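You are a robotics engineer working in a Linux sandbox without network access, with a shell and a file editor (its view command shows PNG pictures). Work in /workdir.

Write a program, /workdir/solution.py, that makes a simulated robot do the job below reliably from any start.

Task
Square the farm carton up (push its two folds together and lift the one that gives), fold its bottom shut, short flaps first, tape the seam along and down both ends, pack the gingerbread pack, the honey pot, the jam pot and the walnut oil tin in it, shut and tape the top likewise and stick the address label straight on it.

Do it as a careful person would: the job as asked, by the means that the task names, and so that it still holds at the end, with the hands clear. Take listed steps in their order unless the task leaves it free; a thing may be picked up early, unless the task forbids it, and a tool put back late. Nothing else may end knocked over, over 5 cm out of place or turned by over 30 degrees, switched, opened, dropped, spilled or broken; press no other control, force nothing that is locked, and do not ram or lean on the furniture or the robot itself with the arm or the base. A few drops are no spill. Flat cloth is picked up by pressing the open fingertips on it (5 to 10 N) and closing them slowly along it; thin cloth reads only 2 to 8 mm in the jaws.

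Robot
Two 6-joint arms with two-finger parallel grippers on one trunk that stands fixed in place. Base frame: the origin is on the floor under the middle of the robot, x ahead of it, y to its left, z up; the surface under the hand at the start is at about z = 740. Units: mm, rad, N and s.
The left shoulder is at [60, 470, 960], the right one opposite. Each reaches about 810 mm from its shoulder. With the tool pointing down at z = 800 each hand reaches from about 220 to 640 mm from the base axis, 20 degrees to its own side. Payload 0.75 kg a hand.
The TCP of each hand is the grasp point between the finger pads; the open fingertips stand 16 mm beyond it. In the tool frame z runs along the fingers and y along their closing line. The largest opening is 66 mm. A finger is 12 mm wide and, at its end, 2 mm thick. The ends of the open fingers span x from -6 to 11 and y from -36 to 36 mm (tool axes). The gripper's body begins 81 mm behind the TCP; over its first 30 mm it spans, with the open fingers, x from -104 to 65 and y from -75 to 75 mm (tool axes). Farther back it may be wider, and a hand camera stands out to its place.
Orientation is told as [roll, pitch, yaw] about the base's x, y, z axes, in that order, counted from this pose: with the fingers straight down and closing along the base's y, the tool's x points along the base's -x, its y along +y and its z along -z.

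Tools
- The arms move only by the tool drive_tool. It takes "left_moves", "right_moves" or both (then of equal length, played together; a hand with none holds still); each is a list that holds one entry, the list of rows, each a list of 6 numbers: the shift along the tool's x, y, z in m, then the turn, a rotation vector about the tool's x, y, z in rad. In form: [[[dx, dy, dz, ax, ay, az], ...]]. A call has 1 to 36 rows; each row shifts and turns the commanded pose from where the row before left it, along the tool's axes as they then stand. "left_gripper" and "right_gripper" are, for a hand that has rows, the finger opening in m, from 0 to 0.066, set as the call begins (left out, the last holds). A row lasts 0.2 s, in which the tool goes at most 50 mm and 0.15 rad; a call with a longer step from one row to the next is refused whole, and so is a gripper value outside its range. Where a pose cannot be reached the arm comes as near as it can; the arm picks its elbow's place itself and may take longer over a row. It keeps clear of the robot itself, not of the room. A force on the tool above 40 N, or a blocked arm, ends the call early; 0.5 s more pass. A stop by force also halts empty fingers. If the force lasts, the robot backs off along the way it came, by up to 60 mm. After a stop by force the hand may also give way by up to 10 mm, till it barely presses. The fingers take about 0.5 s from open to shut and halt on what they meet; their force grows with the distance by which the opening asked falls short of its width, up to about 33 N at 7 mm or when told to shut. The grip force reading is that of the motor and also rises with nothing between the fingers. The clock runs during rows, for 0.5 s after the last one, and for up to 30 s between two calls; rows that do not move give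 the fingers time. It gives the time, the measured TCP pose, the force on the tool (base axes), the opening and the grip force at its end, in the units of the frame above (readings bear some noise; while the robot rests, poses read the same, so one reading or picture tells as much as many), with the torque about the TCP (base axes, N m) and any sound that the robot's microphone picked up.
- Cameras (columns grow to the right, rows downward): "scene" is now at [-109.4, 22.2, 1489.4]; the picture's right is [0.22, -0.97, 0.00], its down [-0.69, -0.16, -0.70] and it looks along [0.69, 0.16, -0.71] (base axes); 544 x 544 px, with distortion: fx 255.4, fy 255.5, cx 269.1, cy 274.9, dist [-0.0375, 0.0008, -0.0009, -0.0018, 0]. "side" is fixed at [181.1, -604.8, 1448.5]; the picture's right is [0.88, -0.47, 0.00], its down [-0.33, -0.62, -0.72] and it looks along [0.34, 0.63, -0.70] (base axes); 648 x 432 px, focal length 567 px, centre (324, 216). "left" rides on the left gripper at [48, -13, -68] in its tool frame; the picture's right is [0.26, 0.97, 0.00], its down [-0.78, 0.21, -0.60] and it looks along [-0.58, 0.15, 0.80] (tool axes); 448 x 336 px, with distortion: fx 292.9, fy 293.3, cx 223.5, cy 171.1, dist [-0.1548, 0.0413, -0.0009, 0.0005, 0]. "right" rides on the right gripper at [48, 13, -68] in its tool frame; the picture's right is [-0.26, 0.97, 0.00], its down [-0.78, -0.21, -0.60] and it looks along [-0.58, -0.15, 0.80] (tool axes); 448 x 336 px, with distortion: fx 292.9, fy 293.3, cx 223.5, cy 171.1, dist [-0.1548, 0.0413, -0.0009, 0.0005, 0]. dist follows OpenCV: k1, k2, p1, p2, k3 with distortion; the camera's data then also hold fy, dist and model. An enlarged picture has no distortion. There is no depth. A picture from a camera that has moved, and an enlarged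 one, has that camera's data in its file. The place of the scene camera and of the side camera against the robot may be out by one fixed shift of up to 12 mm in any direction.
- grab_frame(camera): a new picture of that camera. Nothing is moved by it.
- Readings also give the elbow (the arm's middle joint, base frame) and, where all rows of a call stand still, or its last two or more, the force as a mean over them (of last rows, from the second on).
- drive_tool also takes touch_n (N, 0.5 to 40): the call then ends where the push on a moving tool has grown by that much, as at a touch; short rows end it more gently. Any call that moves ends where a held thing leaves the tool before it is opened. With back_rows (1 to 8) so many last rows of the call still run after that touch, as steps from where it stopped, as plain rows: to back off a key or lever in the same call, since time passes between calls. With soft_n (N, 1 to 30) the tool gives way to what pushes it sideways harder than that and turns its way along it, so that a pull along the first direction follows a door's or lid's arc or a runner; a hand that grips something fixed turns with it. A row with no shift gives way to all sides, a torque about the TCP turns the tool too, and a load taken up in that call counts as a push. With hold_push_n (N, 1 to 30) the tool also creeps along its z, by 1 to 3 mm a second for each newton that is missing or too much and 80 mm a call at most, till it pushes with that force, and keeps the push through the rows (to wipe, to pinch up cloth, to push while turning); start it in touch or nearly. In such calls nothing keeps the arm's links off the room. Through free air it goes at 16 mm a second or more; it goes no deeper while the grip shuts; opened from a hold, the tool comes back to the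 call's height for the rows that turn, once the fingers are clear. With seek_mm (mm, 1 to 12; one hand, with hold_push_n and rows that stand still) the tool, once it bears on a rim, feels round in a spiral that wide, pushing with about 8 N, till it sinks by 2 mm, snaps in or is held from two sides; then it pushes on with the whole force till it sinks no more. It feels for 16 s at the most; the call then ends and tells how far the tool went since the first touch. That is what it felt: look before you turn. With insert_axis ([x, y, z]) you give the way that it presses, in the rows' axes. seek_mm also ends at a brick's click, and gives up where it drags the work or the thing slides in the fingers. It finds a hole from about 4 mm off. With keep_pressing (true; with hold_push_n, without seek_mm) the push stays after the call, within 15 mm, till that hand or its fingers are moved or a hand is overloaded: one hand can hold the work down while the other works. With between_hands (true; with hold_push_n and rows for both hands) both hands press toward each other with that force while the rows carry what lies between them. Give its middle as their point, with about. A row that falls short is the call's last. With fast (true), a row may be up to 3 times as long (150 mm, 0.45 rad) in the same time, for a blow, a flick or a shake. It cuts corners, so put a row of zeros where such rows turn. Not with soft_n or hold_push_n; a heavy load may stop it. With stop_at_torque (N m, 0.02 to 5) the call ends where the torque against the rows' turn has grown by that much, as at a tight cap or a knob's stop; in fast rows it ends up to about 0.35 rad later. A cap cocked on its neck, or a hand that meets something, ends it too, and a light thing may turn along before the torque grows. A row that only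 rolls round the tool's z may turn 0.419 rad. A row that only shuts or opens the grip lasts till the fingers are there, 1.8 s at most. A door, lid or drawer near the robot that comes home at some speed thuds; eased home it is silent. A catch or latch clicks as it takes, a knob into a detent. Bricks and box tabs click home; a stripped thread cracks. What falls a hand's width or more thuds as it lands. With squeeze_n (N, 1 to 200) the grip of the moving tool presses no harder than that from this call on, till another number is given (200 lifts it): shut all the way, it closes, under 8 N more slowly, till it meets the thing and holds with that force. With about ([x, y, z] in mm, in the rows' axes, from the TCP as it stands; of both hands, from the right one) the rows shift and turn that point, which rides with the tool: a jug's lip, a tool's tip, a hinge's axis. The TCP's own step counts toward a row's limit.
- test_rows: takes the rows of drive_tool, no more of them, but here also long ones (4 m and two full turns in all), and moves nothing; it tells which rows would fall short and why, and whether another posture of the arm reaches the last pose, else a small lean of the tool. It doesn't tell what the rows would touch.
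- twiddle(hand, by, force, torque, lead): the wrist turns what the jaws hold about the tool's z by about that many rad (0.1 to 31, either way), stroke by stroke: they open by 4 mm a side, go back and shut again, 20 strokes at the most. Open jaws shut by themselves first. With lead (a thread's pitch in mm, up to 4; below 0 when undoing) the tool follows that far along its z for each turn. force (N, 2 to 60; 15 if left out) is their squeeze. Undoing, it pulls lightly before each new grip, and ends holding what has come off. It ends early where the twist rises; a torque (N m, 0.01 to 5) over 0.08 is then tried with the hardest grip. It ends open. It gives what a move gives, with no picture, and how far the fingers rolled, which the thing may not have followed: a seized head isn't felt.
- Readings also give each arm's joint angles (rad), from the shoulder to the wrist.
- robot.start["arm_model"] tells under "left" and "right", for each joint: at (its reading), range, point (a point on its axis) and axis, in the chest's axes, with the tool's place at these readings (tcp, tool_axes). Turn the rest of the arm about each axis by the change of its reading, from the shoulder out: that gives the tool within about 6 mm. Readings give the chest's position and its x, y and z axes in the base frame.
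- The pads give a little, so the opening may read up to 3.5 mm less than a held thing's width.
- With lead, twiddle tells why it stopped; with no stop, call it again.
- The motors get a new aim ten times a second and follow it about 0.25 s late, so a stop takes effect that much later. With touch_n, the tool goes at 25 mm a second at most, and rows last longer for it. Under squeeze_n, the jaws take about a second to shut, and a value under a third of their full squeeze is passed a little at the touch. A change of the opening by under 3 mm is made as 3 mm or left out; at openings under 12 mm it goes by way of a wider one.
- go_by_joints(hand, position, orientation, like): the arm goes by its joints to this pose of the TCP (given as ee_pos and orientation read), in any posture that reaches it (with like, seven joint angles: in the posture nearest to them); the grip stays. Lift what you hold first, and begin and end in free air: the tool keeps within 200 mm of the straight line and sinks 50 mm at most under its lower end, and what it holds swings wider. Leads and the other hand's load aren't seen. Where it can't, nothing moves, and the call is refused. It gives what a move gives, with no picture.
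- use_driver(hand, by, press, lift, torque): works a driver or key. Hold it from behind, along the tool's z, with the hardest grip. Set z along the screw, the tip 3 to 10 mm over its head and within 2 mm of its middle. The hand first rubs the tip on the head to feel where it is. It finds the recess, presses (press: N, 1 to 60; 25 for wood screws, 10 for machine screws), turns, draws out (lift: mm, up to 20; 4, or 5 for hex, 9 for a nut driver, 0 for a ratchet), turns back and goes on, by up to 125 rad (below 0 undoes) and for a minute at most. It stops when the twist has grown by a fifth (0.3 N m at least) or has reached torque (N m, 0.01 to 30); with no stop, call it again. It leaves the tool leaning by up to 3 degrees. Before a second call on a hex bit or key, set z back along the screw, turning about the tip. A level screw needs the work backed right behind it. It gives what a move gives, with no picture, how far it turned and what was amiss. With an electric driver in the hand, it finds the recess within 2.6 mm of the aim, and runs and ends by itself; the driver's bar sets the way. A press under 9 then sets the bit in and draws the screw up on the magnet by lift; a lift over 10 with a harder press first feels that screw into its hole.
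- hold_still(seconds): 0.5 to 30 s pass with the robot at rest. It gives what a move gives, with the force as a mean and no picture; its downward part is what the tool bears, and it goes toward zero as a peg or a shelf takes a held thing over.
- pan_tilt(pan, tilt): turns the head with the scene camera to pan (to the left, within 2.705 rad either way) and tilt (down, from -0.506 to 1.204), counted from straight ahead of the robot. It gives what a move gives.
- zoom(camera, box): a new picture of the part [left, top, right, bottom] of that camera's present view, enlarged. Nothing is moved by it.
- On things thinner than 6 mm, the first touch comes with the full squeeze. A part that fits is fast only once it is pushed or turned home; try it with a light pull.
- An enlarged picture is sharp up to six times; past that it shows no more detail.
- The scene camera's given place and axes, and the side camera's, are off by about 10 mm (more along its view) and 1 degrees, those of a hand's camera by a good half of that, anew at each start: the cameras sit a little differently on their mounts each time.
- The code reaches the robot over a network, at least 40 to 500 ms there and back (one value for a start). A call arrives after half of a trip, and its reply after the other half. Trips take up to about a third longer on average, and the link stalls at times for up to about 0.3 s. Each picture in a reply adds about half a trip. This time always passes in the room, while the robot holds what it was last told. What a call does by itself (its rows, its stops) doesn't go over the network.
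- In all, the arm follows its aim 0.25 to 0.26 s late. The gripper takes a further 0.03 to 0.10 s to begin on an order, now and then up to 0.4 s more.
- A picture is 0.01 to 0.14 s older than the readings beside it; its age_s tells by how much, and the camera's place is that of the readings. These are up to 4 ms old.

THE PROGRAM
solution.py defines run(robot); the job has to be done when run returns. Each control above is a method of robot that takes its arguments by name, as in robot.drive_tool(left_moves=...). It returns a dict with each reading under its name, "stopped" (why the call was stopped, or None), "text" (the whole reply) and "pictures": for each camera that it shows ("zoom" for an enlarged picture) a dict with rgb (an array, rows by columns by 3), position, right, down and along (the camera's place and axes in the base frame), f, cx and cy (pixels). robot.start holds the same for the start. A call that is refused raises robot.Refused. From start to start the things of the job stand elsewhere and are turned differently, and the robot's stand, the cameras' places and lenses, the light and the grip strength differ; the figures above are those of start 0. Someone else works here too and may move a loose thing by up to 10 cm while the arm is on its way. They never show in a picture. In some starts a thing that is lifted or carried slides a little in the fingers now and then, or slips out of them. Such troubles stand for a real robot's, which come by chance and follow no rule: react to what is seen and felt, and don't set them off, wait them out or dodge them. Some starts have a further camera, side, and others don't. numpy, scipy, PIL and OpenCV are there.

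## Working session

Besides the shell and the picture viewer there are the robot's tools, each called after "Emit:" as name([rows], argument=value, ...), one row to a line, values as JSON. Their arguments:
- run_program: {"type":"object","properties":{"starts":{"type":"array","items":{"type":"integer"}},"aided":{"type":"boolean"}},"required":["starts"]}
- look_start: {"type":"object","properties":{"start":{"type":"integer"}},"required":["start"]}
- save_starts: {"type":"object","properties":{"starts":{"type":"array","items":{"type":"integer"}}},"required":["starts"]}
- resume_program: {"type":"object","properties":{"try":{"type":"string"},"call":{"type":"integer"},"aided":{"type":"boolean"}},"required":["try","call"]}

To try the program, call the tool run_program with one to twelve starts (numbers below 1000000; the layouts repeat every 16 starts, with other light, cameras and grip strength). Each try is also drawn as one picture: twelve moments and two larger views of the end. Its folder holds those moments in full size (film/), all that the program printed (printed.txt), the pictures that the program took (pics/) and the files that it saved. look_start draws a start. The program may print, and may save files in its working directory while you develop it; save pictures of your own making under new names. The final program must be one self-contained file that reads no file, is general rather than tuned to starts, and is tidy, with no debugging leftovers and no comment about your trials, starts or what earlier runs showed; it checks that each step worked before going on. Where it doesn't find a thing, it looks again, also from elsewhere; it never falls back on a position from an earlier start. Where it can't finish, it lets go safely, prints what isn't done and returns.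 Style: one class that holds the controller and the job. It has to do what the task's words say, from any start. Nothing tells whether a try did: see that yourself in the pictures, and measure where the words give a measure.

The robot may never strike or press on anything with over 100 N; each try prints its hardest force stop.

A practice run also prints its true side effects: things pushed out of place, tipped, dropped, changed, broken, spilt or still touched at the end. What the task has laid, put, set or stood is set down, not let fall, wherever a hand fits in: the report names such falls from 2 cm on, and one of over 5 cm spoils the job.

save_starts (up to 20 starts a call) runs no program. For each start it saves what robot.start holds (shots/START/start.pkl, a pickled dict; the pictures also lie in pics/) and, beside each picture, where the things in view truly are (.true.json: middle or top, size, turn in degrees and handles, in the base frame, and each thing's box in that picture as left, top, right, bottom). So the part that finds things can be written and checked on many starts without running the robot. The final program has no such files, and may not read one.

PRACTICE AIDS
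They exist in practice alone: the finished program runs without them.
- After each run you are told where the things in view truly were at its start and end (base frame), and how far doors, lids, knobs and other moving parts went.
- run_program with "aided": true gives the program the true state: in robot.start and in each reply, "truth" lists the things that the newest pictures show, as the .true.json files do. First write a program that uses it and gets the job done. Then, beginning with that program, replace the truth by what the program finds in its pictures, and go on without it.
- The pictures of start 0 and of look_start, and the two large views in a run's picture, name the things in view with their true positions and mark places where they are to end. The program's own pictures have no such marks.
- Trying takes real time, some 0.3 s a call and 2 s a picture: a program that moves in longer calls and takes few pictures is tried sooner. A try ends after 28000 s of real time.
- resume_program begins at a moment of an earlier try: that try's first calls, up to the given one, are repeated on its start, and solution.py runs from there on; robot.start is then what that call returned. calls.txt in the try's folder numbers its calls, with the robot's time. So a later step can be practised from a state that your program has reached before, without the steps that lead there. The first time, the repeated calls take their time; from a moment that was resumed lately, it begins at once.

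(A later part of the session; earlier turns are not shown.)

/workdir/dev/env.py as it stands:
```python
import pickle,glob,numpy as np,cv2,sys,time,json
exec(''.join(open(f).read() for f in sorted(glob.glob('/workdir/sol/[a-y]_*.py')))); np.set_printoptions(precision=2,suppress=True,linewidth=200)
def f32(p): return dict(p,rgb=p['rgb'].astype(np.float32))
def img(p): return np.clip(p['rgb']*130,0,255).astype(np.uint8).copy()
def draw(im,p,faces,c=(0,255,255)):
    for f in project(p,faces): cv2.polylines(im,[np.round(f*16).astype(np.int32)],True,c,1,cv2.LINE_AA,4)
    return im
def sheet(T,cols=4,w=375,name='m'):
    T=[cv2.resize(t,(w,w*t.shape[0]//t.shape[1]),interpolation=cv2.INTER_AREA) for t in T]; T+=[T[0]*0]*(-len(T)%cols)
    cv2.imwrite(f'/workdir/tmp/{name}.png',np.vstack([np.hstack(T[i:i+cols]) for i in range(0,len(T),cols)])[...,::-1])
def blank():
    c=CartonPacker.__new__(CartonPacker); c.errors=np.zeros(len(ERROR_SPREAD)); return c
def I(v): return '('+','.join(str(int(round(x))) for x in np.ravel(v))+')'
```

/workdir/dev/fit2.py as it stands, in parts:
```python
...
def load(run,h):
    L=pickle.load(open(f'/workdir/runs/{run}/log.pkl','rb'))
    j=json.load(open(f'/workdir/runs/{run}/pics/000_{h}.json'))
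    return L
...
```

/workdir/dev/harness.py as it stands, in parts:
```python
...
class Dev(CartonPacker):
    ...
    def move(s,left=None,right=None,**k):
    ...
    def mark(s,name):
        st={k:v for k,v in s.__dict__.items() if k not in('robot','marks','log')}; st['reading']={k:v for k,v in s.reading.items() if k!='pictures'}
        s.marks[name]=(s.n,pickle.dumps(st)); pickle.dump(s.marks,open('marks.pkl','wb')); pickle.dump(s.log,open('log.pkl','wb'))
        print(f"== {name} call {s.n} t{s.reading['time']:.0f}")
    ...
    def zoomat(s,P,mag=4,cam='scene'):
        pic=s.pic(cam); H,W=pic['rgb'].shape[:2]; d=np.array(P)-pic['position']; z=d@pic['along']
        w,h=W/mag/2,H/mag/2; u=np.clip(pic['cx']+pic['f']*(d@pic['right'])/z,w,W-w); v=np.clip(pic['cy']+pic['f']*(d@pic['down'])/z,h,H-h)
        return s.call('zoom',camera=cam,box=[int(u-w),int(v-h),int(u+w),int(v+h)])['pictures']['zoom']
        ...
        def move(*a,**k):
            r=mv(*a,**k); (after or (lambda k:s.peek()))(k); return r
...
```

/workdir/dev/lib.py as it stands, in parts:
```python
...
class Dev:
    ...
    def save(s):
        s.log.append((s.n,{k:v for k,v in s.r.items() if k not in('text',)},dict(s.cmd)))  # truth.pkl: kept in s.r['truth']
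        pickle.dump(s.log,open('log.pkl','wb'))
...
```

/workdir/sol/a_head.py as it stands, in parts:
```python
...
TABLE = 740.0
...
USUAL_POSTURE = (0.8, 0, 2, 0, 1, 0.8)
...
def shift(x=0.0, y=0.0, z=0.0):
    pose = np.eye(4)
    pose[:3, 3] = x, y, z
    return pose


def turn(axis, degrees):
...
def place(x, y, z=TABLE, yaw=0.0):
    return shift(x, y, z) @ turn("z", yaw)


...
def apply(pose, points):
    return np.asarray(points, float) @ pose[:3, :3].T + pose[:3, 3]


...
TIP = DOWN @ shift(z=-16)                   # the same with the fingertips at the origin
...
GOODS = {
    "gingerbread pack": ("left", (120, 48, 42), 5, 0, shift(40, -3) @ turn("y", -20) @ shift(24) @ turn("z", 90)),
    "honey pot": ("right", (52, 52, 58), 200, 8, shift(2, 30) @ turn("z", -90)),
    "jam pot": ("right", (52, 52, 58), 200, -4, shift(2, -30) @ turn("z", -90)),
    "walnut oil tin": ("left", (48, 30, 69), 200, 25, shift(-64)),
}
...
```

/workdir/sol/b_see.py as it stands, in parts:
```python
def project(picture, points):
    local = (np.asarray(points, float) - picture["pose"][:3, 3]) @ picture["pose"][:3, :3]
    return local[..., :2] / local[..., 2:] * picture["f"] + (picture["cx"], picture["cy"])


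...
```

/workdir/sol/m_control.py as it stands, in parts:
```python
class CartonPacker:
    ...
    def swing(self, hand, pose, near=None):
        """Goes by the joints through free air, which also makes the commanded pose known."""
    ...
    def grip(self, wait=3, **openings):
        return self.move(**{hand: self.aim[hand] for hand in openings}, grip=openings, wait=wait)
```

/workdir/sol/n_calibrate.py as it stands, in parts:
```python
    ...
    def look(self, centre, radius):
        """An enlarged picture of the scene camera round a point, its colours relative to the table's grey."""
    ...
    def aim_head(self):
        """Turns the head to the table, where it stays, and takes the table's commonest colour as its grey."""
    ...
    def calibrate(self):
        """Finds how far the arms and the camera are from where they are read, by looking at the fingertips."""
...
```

Emit:
resume_program(try="082_start12", call=307, aided=true)

```text
start 12: the program ran to its end; ended at 632 s after 23 calls; force stops 0; side effects: fp label is still touched; picture: runs/083_start12/film.png
truly, at the start (base frame, mm): farm carton middle [400.0, -40.0, 742.0], turned -90.0 degrees; gingerbread pack middle [360.0, 322.0, 761.0], turned -69.0 degrees; farm carton inside top [350.0, -40.0, 823.0], turned -90.0 degrees; honey pot middle [310.0, -380.0, 769.0], turned -90.0 degrees; jam pot middle [384.0, -382.0, 769.0], turned -62.0 degrees; walnut oil tin middle [252.0, 181.0, 774.0], turned 102.0 degrees; address label middle [498.0, 200.0, 815.0], turned -90.0 degrees; label feeder middle [531.0, 200.0, 777.0], turned -90.0 degrees; farm carton left wall middle [400.0, -10.0, 748.0], turned to 2.0 degrees (shut 90.0, open 0.0); farm carton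 left bottom flap middle [308.0, -10.0, 748.0], turned to 0.0 degrees (shut 90.0, open 0.0); farm carton left top flap middle [492.0, -10.0, 748.0], turned to 0.0 degrees (shut 90.0, open 0.0); farm carton front bottom flap middle [304.0, -40.0, 742.0], turned to 0.0 degrees (shut 90.0, open 0.0); farm carton front top flap middle [496.0, -40.0, 742.0], turned to 0.0 degrees (shut 90.0, open 0.0); farm carton back bottom flap middle [304.0, -200.0, 751.0], turned to 0.0 degrees (shut 90.0, open 0.0); farm carton back wall middle [400.0, -200.0, 751.0], turned to 178.0 degrees (shut 90.0, open 0.0); farm carton back top flap middle [496.0, -200.0, 751.0], turned to 0.0 degrees (shut 90.0, open 0.0)
truly, at the end (base frame, mm): farm carton middle [357.0, -122.0, 797.0], turned -179.0 degrees; address label middle [415.0, 202.0, 871.0], turned -88.0 degrees; farm carton back wall middle [347.0, 42.0, 797.0], turned to 92.2 degrees (shut 90.0, open 0.0); farm carton back top flap middle [348.0, 1.0, 853.0], turned to 90.3 degrees (shut 90.0, open 0.0); label feeder middle [532.0, 200.0, 777.0], turned -90.0 degrees; farm carton left top flap middle [424.0, -40.0, 849.0], turned to 90.0 degrees (shut 90.0, open 0.0); farm carton right top flap middle [281.0, -40.0, 849.0], turned to 90.0 degrees (shut 90.0, open 0.0); farm carton left wall middle [464.0, -37.0, 797.0], turned to 87.8 degrees (shut 90.0, open 0.0); farm carton front top flap middle [356.0, -81.0, 853.0], turned to 90.2 degrees (shut 90.0, open 0.0); farm carton right wall middle [240.0, -43.0, 797.0], turned to 87.8 degrees (shut 90.0, open 0.0); farm carton front bottom flap middle [356.0, -81.0, 742.0], turned to 90.0 degrees (shut 90.0, open 0.0); red tape gun middle [431.0, -511.0, 769.0], turned -2.0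 degrees
truly, parts that move: farm carton left wall turns from 90 (shut) to 0 (open) degrees: 2 at the start, 2 to 87.8 on the way, 87.8 at the end; farm carton left bottom flap turns from 90 (shut) to 0 (open) degrees: 0 at the start, 0 to 89.9 on the way, 89.7 at the end; farm carton left top flap turns from 90 (shut) to 0 (open) degrees: 0 at the start, 0 to 115.3 on the way, 90 at the end; farm carton front bottom flap turns from 90 (shut) to 0 (open) degrees: 0 at the start, 0 to 90.1 on the way, 90 at the end; farm carton front top flap turns from 90 (shut) to 0 (open) degrees: 0 at the start, -99 to 90.3 on the way, 90.2 at the end; farm carton back bottom flap turns from 90 (shut) to 0 (open) degrees: 0 at the start, 0 to 0 on the way, 0 at the end; farm carton back wall turns from 90 (shut) to 0 (open) degrees: 178 at the start, 92.2 to 178 on the way, 92.2 at the end; farm carton back top flap turns from 90 (shut) to 0 (open) degrees: 0 at the start, -100.6 to 90.3 on the way, 90.3 at the end
[ 1.03  0.21  2.23  1.55 -0.84  0.73]
#310 l p(410,201,824) e(1,1,1) r(0,0,0) F(-5,6,4) w23.9
#311 l p(449,200,822) e(1,0,-1) r(0,0,0) F(-6,5,4) w23.9
open {'name': 'address label', 'centre': [498.0, 200.0, 815.0], 'size': [64.0, 100.0, 0.0], 'yaw': -90.0, 'tilt': 0, 'foot_top_z': [814.0, 816.0]}
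== atlabel call 315 t622
#316 l p(449,199,823) e(1,-1,0) r(-1,0,0) F(-14,8,12) w4.5
shut {'name': 'address label', 'centre': [499.0, 199.0, 817.0], 'size': [64.0, 100.0, 0.0], 'yaw': -90.0, 'tilt': 0, 'foot_top_z': [815.0, 820.0]}
#321 l p(413,200,847) e(-1,0,-1) r(0,0,0) F(6,-5,-6) w0.0
pull {'name': 'address label', 'centre': [461.0, 201.0, 830.0], 'size': [64.0, 100.0, 0.0], 'yaw': -90.0, 'tilt': 17, 'foot_top_z': [815.0, 846.0]}
#326 l p(373,201,901) e(-1,1,-2) r(0,0,0) F(6,-7,-5) w0.0
free {'name': 'address label', 'centre': [415.0, 202.0, 871.0], 'size': [64.0, 100.0, 0.0], 'yaw': -88.0, 'tilt': 39, 'foot_top_z': [841.0, 902.0]}
== label call 330 t631
```

```bash
cd /workdir && cat > tmp/z.py <<'E'
import glob,sys
from PIL import Image
# z.py n cols [width]: sheet of the last n zoom pictures of the last run
D=sorted(glob.glob('/workdir/runs/*'))[-1] if len(sys.argv)<5 else sorted(glob.glob('/workdir/runs/'+sys.argv[4]+'*'))[-1]
n,c=int(sys.argv[1]),int(sys.argv[2]); w=int(sys.argv[3]) if len(sys.argv)>3 else 1400//c
fs=sorted(glob.glob(D+'/pics/*zoom*.png'),key=lambda f:int(f.split('/')[-1].split('_')[0]))[-n:]
im=Image.new('RGB',(w*c,w*-(-len(fs)//c)))
for i,f in enumerate(fs):
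    a=Image.open(f); m=min(a.size); a=a.crop(((a.width-m)//2,(a.height-m)//2,(a.width+m)//2,(a.height+m)//2)); im.paste(a.resize((w,w),Image.LANCZOS),(i%c*w,i//c*w))
im.save('/workdir/tmp/m.png'); print(D,len(fs))
E
python3 tmp/z.py 8 4
```

```text
/workdir/runs/083_start12 8
```

View /workdir/tmp/m.png

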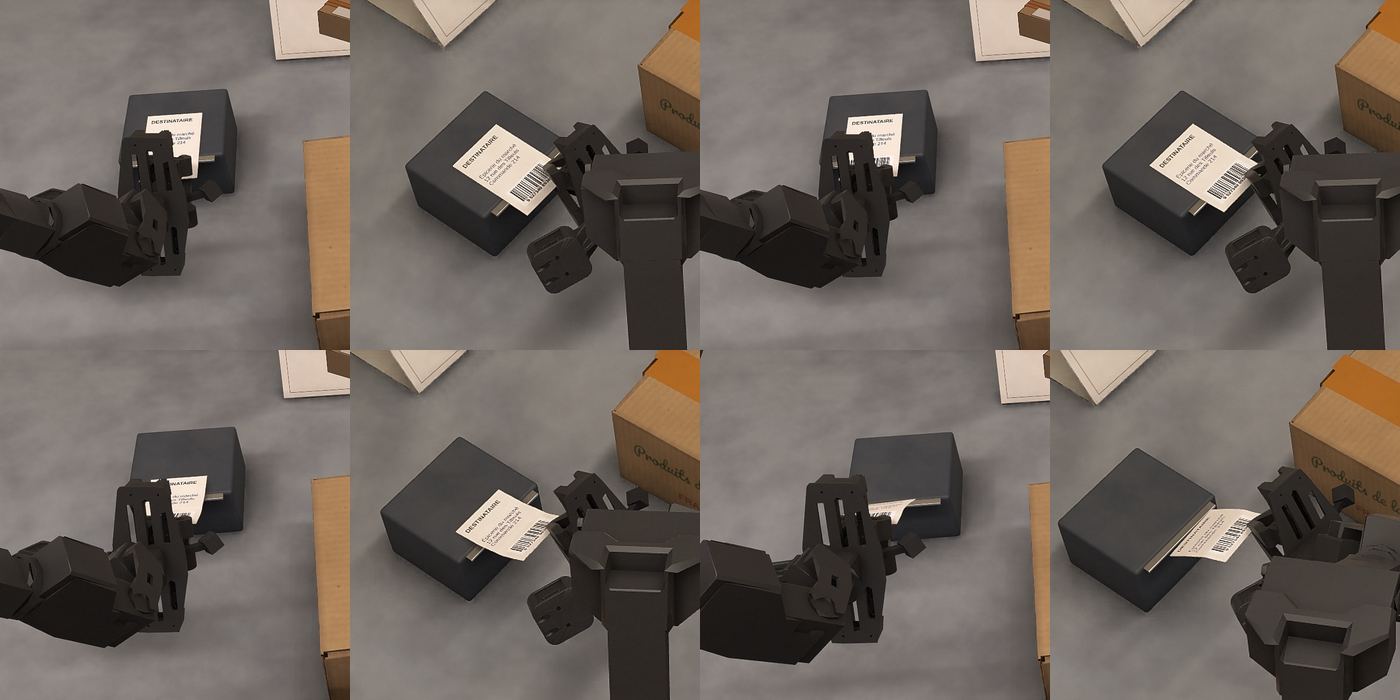

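```bash
cd /workdir && dev/b 12 <<'E'
def run(robot):
    d=Dev(robot,'083_start12','label'); d.verbose=2
    top=place(352,-40,854.5,2)
    def g(x,z=0,tilt=30): return top@shift(x,36,z)@turn('y',tilt-90)@turn('z',90)@TIP
    def r(x,y,z,op=0): return top@shift(x,y,z)@turn('x',25)@turn('z',-90)@TIP
    def see(tag):
        p=apply(top,(0,30,10)); d.zoomat(p,3.5,'side'); t=d.seen.get('address label'); print(tag,t and (t['centre'],t['yaw'],t['tilt'],t['foot_top_z']))
    d.move(left=[shift(z=70)@d.aim['left'],g(-20,110)]); see('over')
    d.move(left=g(-20,56),step=8); see('touch')
    d.move(left=[g(-29,40),g(-34,24),g(-36,8,28)],step=5,wait=1); see('down'); d.mark('laid')
    d.swing('right',r(25,30,90),USUAL_POSTURE)
    d.move(right=r(25,36,15),grip={'right':0}); d.move(right=r(25,36,-10),step=5,wait=1); see('pressed')
    d.grip(left=16); see('opened')
    d.move(left=[g(-70,12,28)],step=6); see('out'); d.mark('out')
    d.move(left=[g(-100,80,28),shift(y=200)@g(-60,160,50)])
    d.move(right=[r(25,36,20),r(25,-60,100)]); see('free'); d.zoomat(apply(top,(0,30,0)),6)
    d.move(right=[r(-38,36,25)]); d.move(right=[r(-38,36,-10)],step=5,wait=1); d.move(right=[r(-38,36,20),r(-20,-100,100)]); see('dab'); d.zoomat(apply(top,(0,30,0)),6)
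E
```

```text
dry ok
resume 083_start12 330
```

Emit:
resume_program(try="083_start12", call=330, aided=true)

```text
start 12: the program ran to its end; ended at 666 s after 33 calls; force stops 0; side effects: none; picture: runs/084_start12/film.png
truly, at the start (base frame, mm): farm carton middle [400.0, -40.0, 742.0], turned -90.0 degrees; gingerbread pack middle [360.0, 322.0, 761.0], turned -69.0 degrees; farm carton inside top [350.0, -40.0, 823.0], turned -90.0 degrees; honey pot middle [310.0, -380.0, 769.0], turned -90.0 degrees; jam pot middle [384.0, -382.0, 769.0], turned -62.0 degrees; walnut oil tin middle [252.0, 181.0, 774.0], turned 102.0 degrees; address label middle [498.0, 200.0, 815.0], turned -90.0 degrees; label feeder middle [531.0, 200.0, 777.0], turned -90.0 degrees; farm carton left wall middle [400.0, -10.0, 748.0], turned to 2.0 degrees (shut 90.0, open 0.0); farm carton left bottom flap middle [308.0, -10.0, 748.0], turned to 0.0 degrees (shut 90.0, open 0.0); farm carton left top flap middle [492.0, -10.0, 748.0], turned to 0.0 degrees (shut 90.0, open 0.0); farm carton front bottom flap middle [304.0, -40.0, 742.0], turned to 0.0 degrees (shut 90.0, open 0.0); farm carton front top flap middle [496.0, -40.0, 742.0], turned to 0.0 degrees (shut 90.0, open 0.0); farm carton back bottom flap middle [304.0, -200.0, 751.0], turned to 0.0 degrees (shut 90.0, open 0.0); farm carton back wall middle [400.0, -200.0, 751.0], turned to 178.0 degrees (shut 90.0, open 0.0); farm carton back top flap middle [496.0, -200.0, 751.0], turned to 0.0 degrees (shut 90.0, open 0.0)
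truly, at the end (base frame, mm): farm carton middle [356.0, -119.0, 797.0], turned -179.0 degrees; address label middle [346.0, 1.0, 855.0], turned -89.0 degrees; farm carton front top flap middle [356.0, -78.0, 853.0], turned to 90.1 degrees (shut 90.0, open 0.0); farm carton right top flap middle [281.0, -37.0, 849.0], turned to 90.0 degrees (shut 90.0, open 0.0); farm carton left top flap middle [424.0, -38.0, 849.0], turned to 90.0 degrees (shut 90.0, open 0.0); farm carton back top flap middle [349.0, 4.0, 853.0], turned to 90.3 degrees (shut 90.0, open 0.0); farm carton right wall middle [240.0, -39.0, 797.0], turned to 87.8 degrees (shut 90.0, open 0.0); farm carton left wall middle [464.0, -36.0, 797.0], turned to 87.8 degrees (shut 90.0, open 0.0); farm carton back wall middle [348.0, 44.0, 797.0], turned to 92.2 degrees (shut 90.0, open 0.0); farm carton back bottom flap middle [349.0, 4.0, 742.0], turned to 90.0 degrees (shut 90.0, open 0.0); label feeder middle [532.0, 200.0, 777.0], turned -90.0 degrees; red tape gun middle [431.0, -511.0, 769.0], turned -2.0 degrees
truly, parts that move: farm carton left wall turns from 90 (shut) to 0 (open) degrees: 2 at the start, 2 to 87.8 on the way, 87.8 at the end; farm carton left bottom flap turns from 90 (shut) to 0 (open) degrees: 0 at the start, 0 to 0 on the way, 0 at the end; farm carton left top flap turns from 90 (shut) to 0 (open) degrees: 0 at the start, 0 to 90 on the way, 90 at the end; farm carton front bottom flap turns from 90 (shut) to 0 (open) degrees: 0 at the start, 0 to 0 on the way, 0 at the end; farm carton front top flap turns from 90 (shut) to 0 (open) degrees: 0 at the start, 0 to 90.2 on the way, 90.1 at the end; farm carton back bottom flap turns from 90 (shut) to 0 (open) degrees: 0 at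 the start, 0 to 90 on the way, 90 at the end; farm carton back wall turns from 90 (shut) to 0 (open) degrees: 178 at the start, 92.2 to 178 on the way, 92.2 at the end; farm carton back top flap turns from 90 (shut) to 0 (open) degrees: 0 at the start, 0 to 90.3 on the way, 90.3 at the end
#331 l p(315,-4,972) e(-2,1,-1) r(0,1,0) F(-1,12,0) w0.0
over ([356.0, 0.0, 944.0], -85.0, 39, [914.0, 975.0])
#334 l p(315,-7,918) e(-2,-2,0) r(0,0,0) F(1,-3,4) w0.0
touch ([357.0, -3.0, 891.0], -86.0, 38, [860.0, 921.0])
#337 l p(298,-6,869) e(-2,0,-1) r(0,0,0) F(0,1,3) w0.0
down ([347.0, -2.0, 864.0], -88.0, 2, [854.0, 873.0])
== laid call 339 t641
#341 r p(375,-10,885) e(-1,0,1) r(0,0,0) F(2,2,3) w0.0
#342 r p(376,-8,872) e(0,2,13) r(1,-1,0) F(-1,-4,17) w0.0
pressed ([347.0, -1.0, 863.0], -88.0, 1, [854.0, 871.0])
#345 l p(299,-4,867) e(-1,2,-3) r(0,0,0) F(0,4,1) w16.0
opened ([346.0, -1.0, 859.0], -88.0, 1, [854.0, 863.0])
#348 l p(264,-6,873) e(-2,1,-1) r(0,0,0) F(1,-12,-6) w16.0
out ([346.0, -1.0, 857.0], -88.0, 1, [854.0, 860.0])
== out call 350 t652
#351 l p(279,193,1026) e(-2,-1,-1) r(0,0,0) F(1,-8,2) w16.0
#352 r p(379,-108,968) e(0,-2,-1) r(0,0,0) F(8,8,-1) w0.0
free ([346.0, -1.0, 855.0], -88.0, 0, [854.0, 855.0])
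#357 r p(313,-12,896) e(0,1,2) r(0,0,0) F(-5,-8,2) w0.0
#358 r p(312,-8,872) e(-1,4,13) r(1,-1,0) F(-2,-5,18) w0.0
#359 r p(336,-148,968) e(0,0,-1) r(0,0,0) F(7,7,-2) w0.0
dab ([346.0, 1.0, 855.0], -89.0, 0, [854.0, 855.0])
```

```bash
cd /workdir && python3 tmp/z.py 10 5 300
```

```text
/workdir/runs/084_start12 10
```

View /workdir/tmp/m.png

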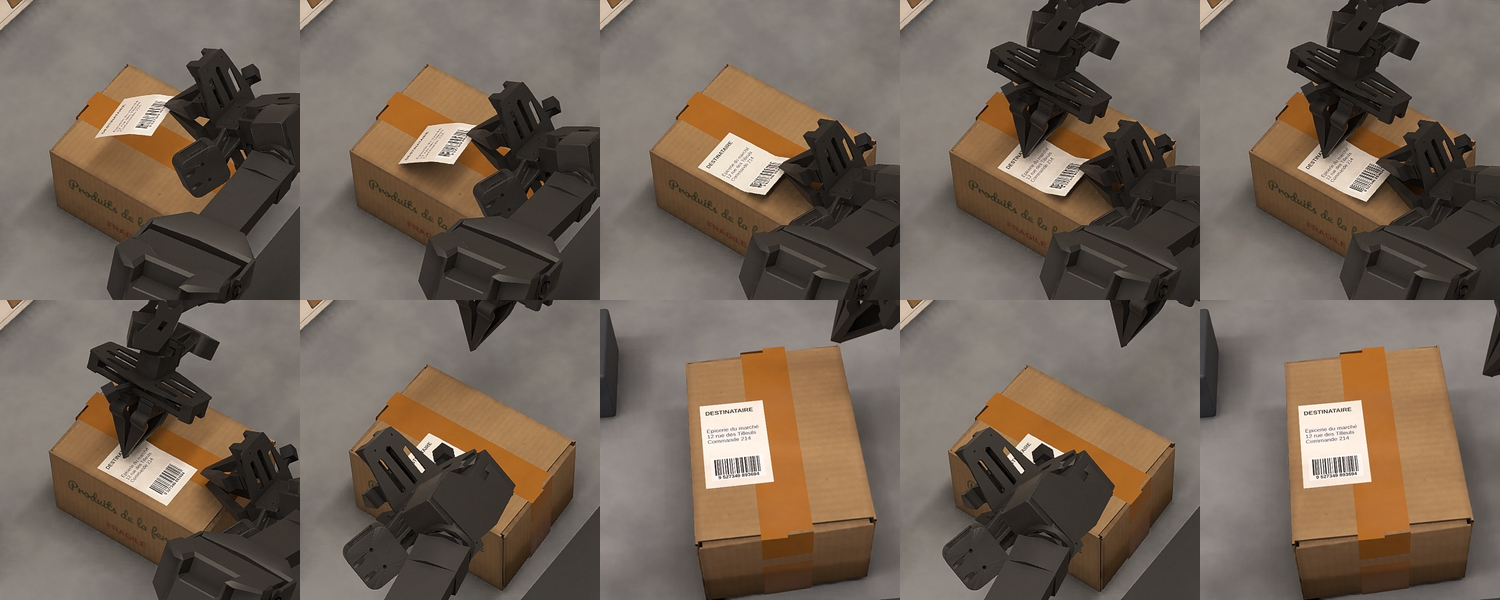

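```bash
cd /workdir
dev/b 5 <<'E'
def run(robot):
    d=Dev(robot); d.aim_head(); d.calibrate()
    print(I(d.errors))
    P=[d.look((430,0,TABLE),600)]+[d.look((420,y,TABLE),250) for y in (-400,-50,280)]
    pickle.dump((d.errors,d.grey,[dict(p,rgb=p['rgb'].astype(np.float16)) for p in P],d.truth),open('over.pkl','wb'))
    d.mark('cal')
E
cat > tmp/t1.py <<'E'
exec(open('/workdir/dev/env.py').read())
for s in (5,9,15):
    P,T=pickle.load(open(f'runs/080_start{s}/over.pkl','rb')); p=f32(P[0]); print(s)
    def col(name,pt):
        for p in P[1:]:
            u,v=project(p,pt).astype(int)
            if 5<u<538 and 5<v<538:
                c=np.median(p['rgb'][v-3:v+4,u-3:u+4].astype(float).reshape(-1,3),0); print(f'  {name:10s}',c,np.log(c[:2]/c[1:]),end=''); return
    for k in GOODS:
        t=T[k]; c=np.array(t['centre']); col(k[:6]+' top',c+(0,0,t['size'][2]/2)+((0,0,0) if 'pot' in k else apply(turn('z',t['yaw']),(-t['size'][0]*.42,0,0)))); col('side',c+(-min(t['size'][:2])/2,0,-12)); print(t['size'])
    g=T['red tape gun']; G=place(*g['centre'],g['yaw']); col('handle',apply(G,(-90,-17,10))); col('roll',apply(G,(23,52,25))); print(); col('hub',apply(G,(23,25,25))); col('carton',np.add(T['farm carton']['centre'],(90,0,8))); print()
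    col('label',T['address label']['centre']); col('feeder',np.add(T['label feeder']['centre'],(40,0,37))); print()
print(T['red tape gun'],T['label feeder'])
T2=[]
for s in (9,15):
    P,T=pickle.load(open(f'runs/080_start{s}/over.pkl','rb')); T2+=[img(f32(p)) for p in P[1:]]
sheet(T2,3,500)
E
python3 tmp/t1.py
```

```text
dry ok
5
  ginger top [1.56 0.83 0.34] [0.63 0.9 ]  side       [0.72 0.38 0.19] [0.65 0.68][120.0, 48.0, 42.0]
  honey  top [1.63 1.32 0.44] [0.21 1.1 ]  side       [0.68 0.58 0.49] [0.15 0.18][52.0, 52.0, 58.0]
  jam po top [0.93 0.53 0.85] [ 0.57 -0.47]  side       [1.11 1.04 0.92] [0.06 0.12][52.0, 52.0, 58.0]
  walnut top [0.58 0.84 0.57] [-0.38  0.39]  side       [0.48 0.52 0.46] [-0.06  0.12][48.0, 30.0, 69.0]
  handle     [1.42 0.47 0.39] [1.11 0.19]  roll       [1.29 0.82 0.32] [0.45 0.94]
  hub        [1.17 0.37 0.3 ] [1.14 0.22]  carton     [1.31 1.04 0.71] [0.23 0.38]
  label      [1.8  1.84 1.86] [-0.03 -0.01]  feeder     [0.54 0.55 0.58] [-0.02 -0.04]
9
  ginger top [1.55 0.85 0.35] [0.6  0.89]  side       [0.86 0.6  0.5 ] [0.36 0.18][120.0, 48.0, 42.0]
  honey  top [1.57 1.36 0.54] [0.15 0.92]  side       [0.84 0.77 0.66] [0.09 0.14][52.0, 52.0, 58.0]
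  jam po top [0.93 0.53 0.82] [ 0.56 -0.44]  side       [1.26 1.18 1.08] [0.07 0.09][52.0, 52.0, 58.0]
  walnut top [0.6  0.86 0.58] [-0.37  0.4 ]  side       [0.63 0.68 0.57] [-0.08  0.18][48.0, 30.0, 69.0]
  handle     [1.41 0.47 0.38] [1.11 0.2 ]  roll       [1.38 0.9  0.34] [0.43 0.96]
  hub        [1.32 0.42 0.34] [1.15 0.2 ]  carton     [1.35 1.07 0.73] [0.24 0.38]
  label      [1.57 1.62 1.8 ] [-0.03 -0.1 ]  feeder     [0.58 0.58 0.6 ] [ 0.   -0.02]
15
  ginger top [1.54 0.79 0.28] [0.67 1.02]  side       [0.7 0.5 0.4] [0.33 0.23][120.0, 48.0, 42.0]
  honey  top [1.6  1.28 0.41] [0.22 1.14]  side       [0.62 0.51 0.41] [0.19 0.22][52.0, 52.0, 58.0]
  jam po top [0.89 0.49 0.82] [ 0.59 -0.5 ]  side       [0.5  0.51 0.51] [-0.02 -0.  ][52.0, 52.0, 58.0]
  walnut top [1.11 1.11 1.11] [ 0. -0.]  side       [0.35 0.49 0.35] [-0.35  0.35][48.0, 30.0, 69.0]
  handle     [1.35 0.43 0.34] [1.15 0.23]  roll       [1.29 0.81 0.31] [0.47 0.96]
  hub        [1.29 0.4  0.31] [1.17 0.25]  carton     [1.24 0.97 0.66] [0.25 0.38]
  label      [1.88 1.84 1.76] [0.02 0.05]  feeder     [0.5  0.51 0.53] [-0.02 -0.04]
{'name': 'red tape gun', 'centre': [459.0, -469.0, 769.0], 'size': [307.0, 125.0, 58.0], 'yaw': -4.0, 'tilt': 0, 'foot_top_z': [740.0, 798.0], 'handles': [[365.0, -479.0, 769.0]]} {'name': 'label feeder', 'centre': [508.0, 212.0, 777.0], 'size': [120.0, 118.0, 75.0], 'yaw': -90.0, 'tilt': 0, 'foot_top_z': [740.0, 815.0]}
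```

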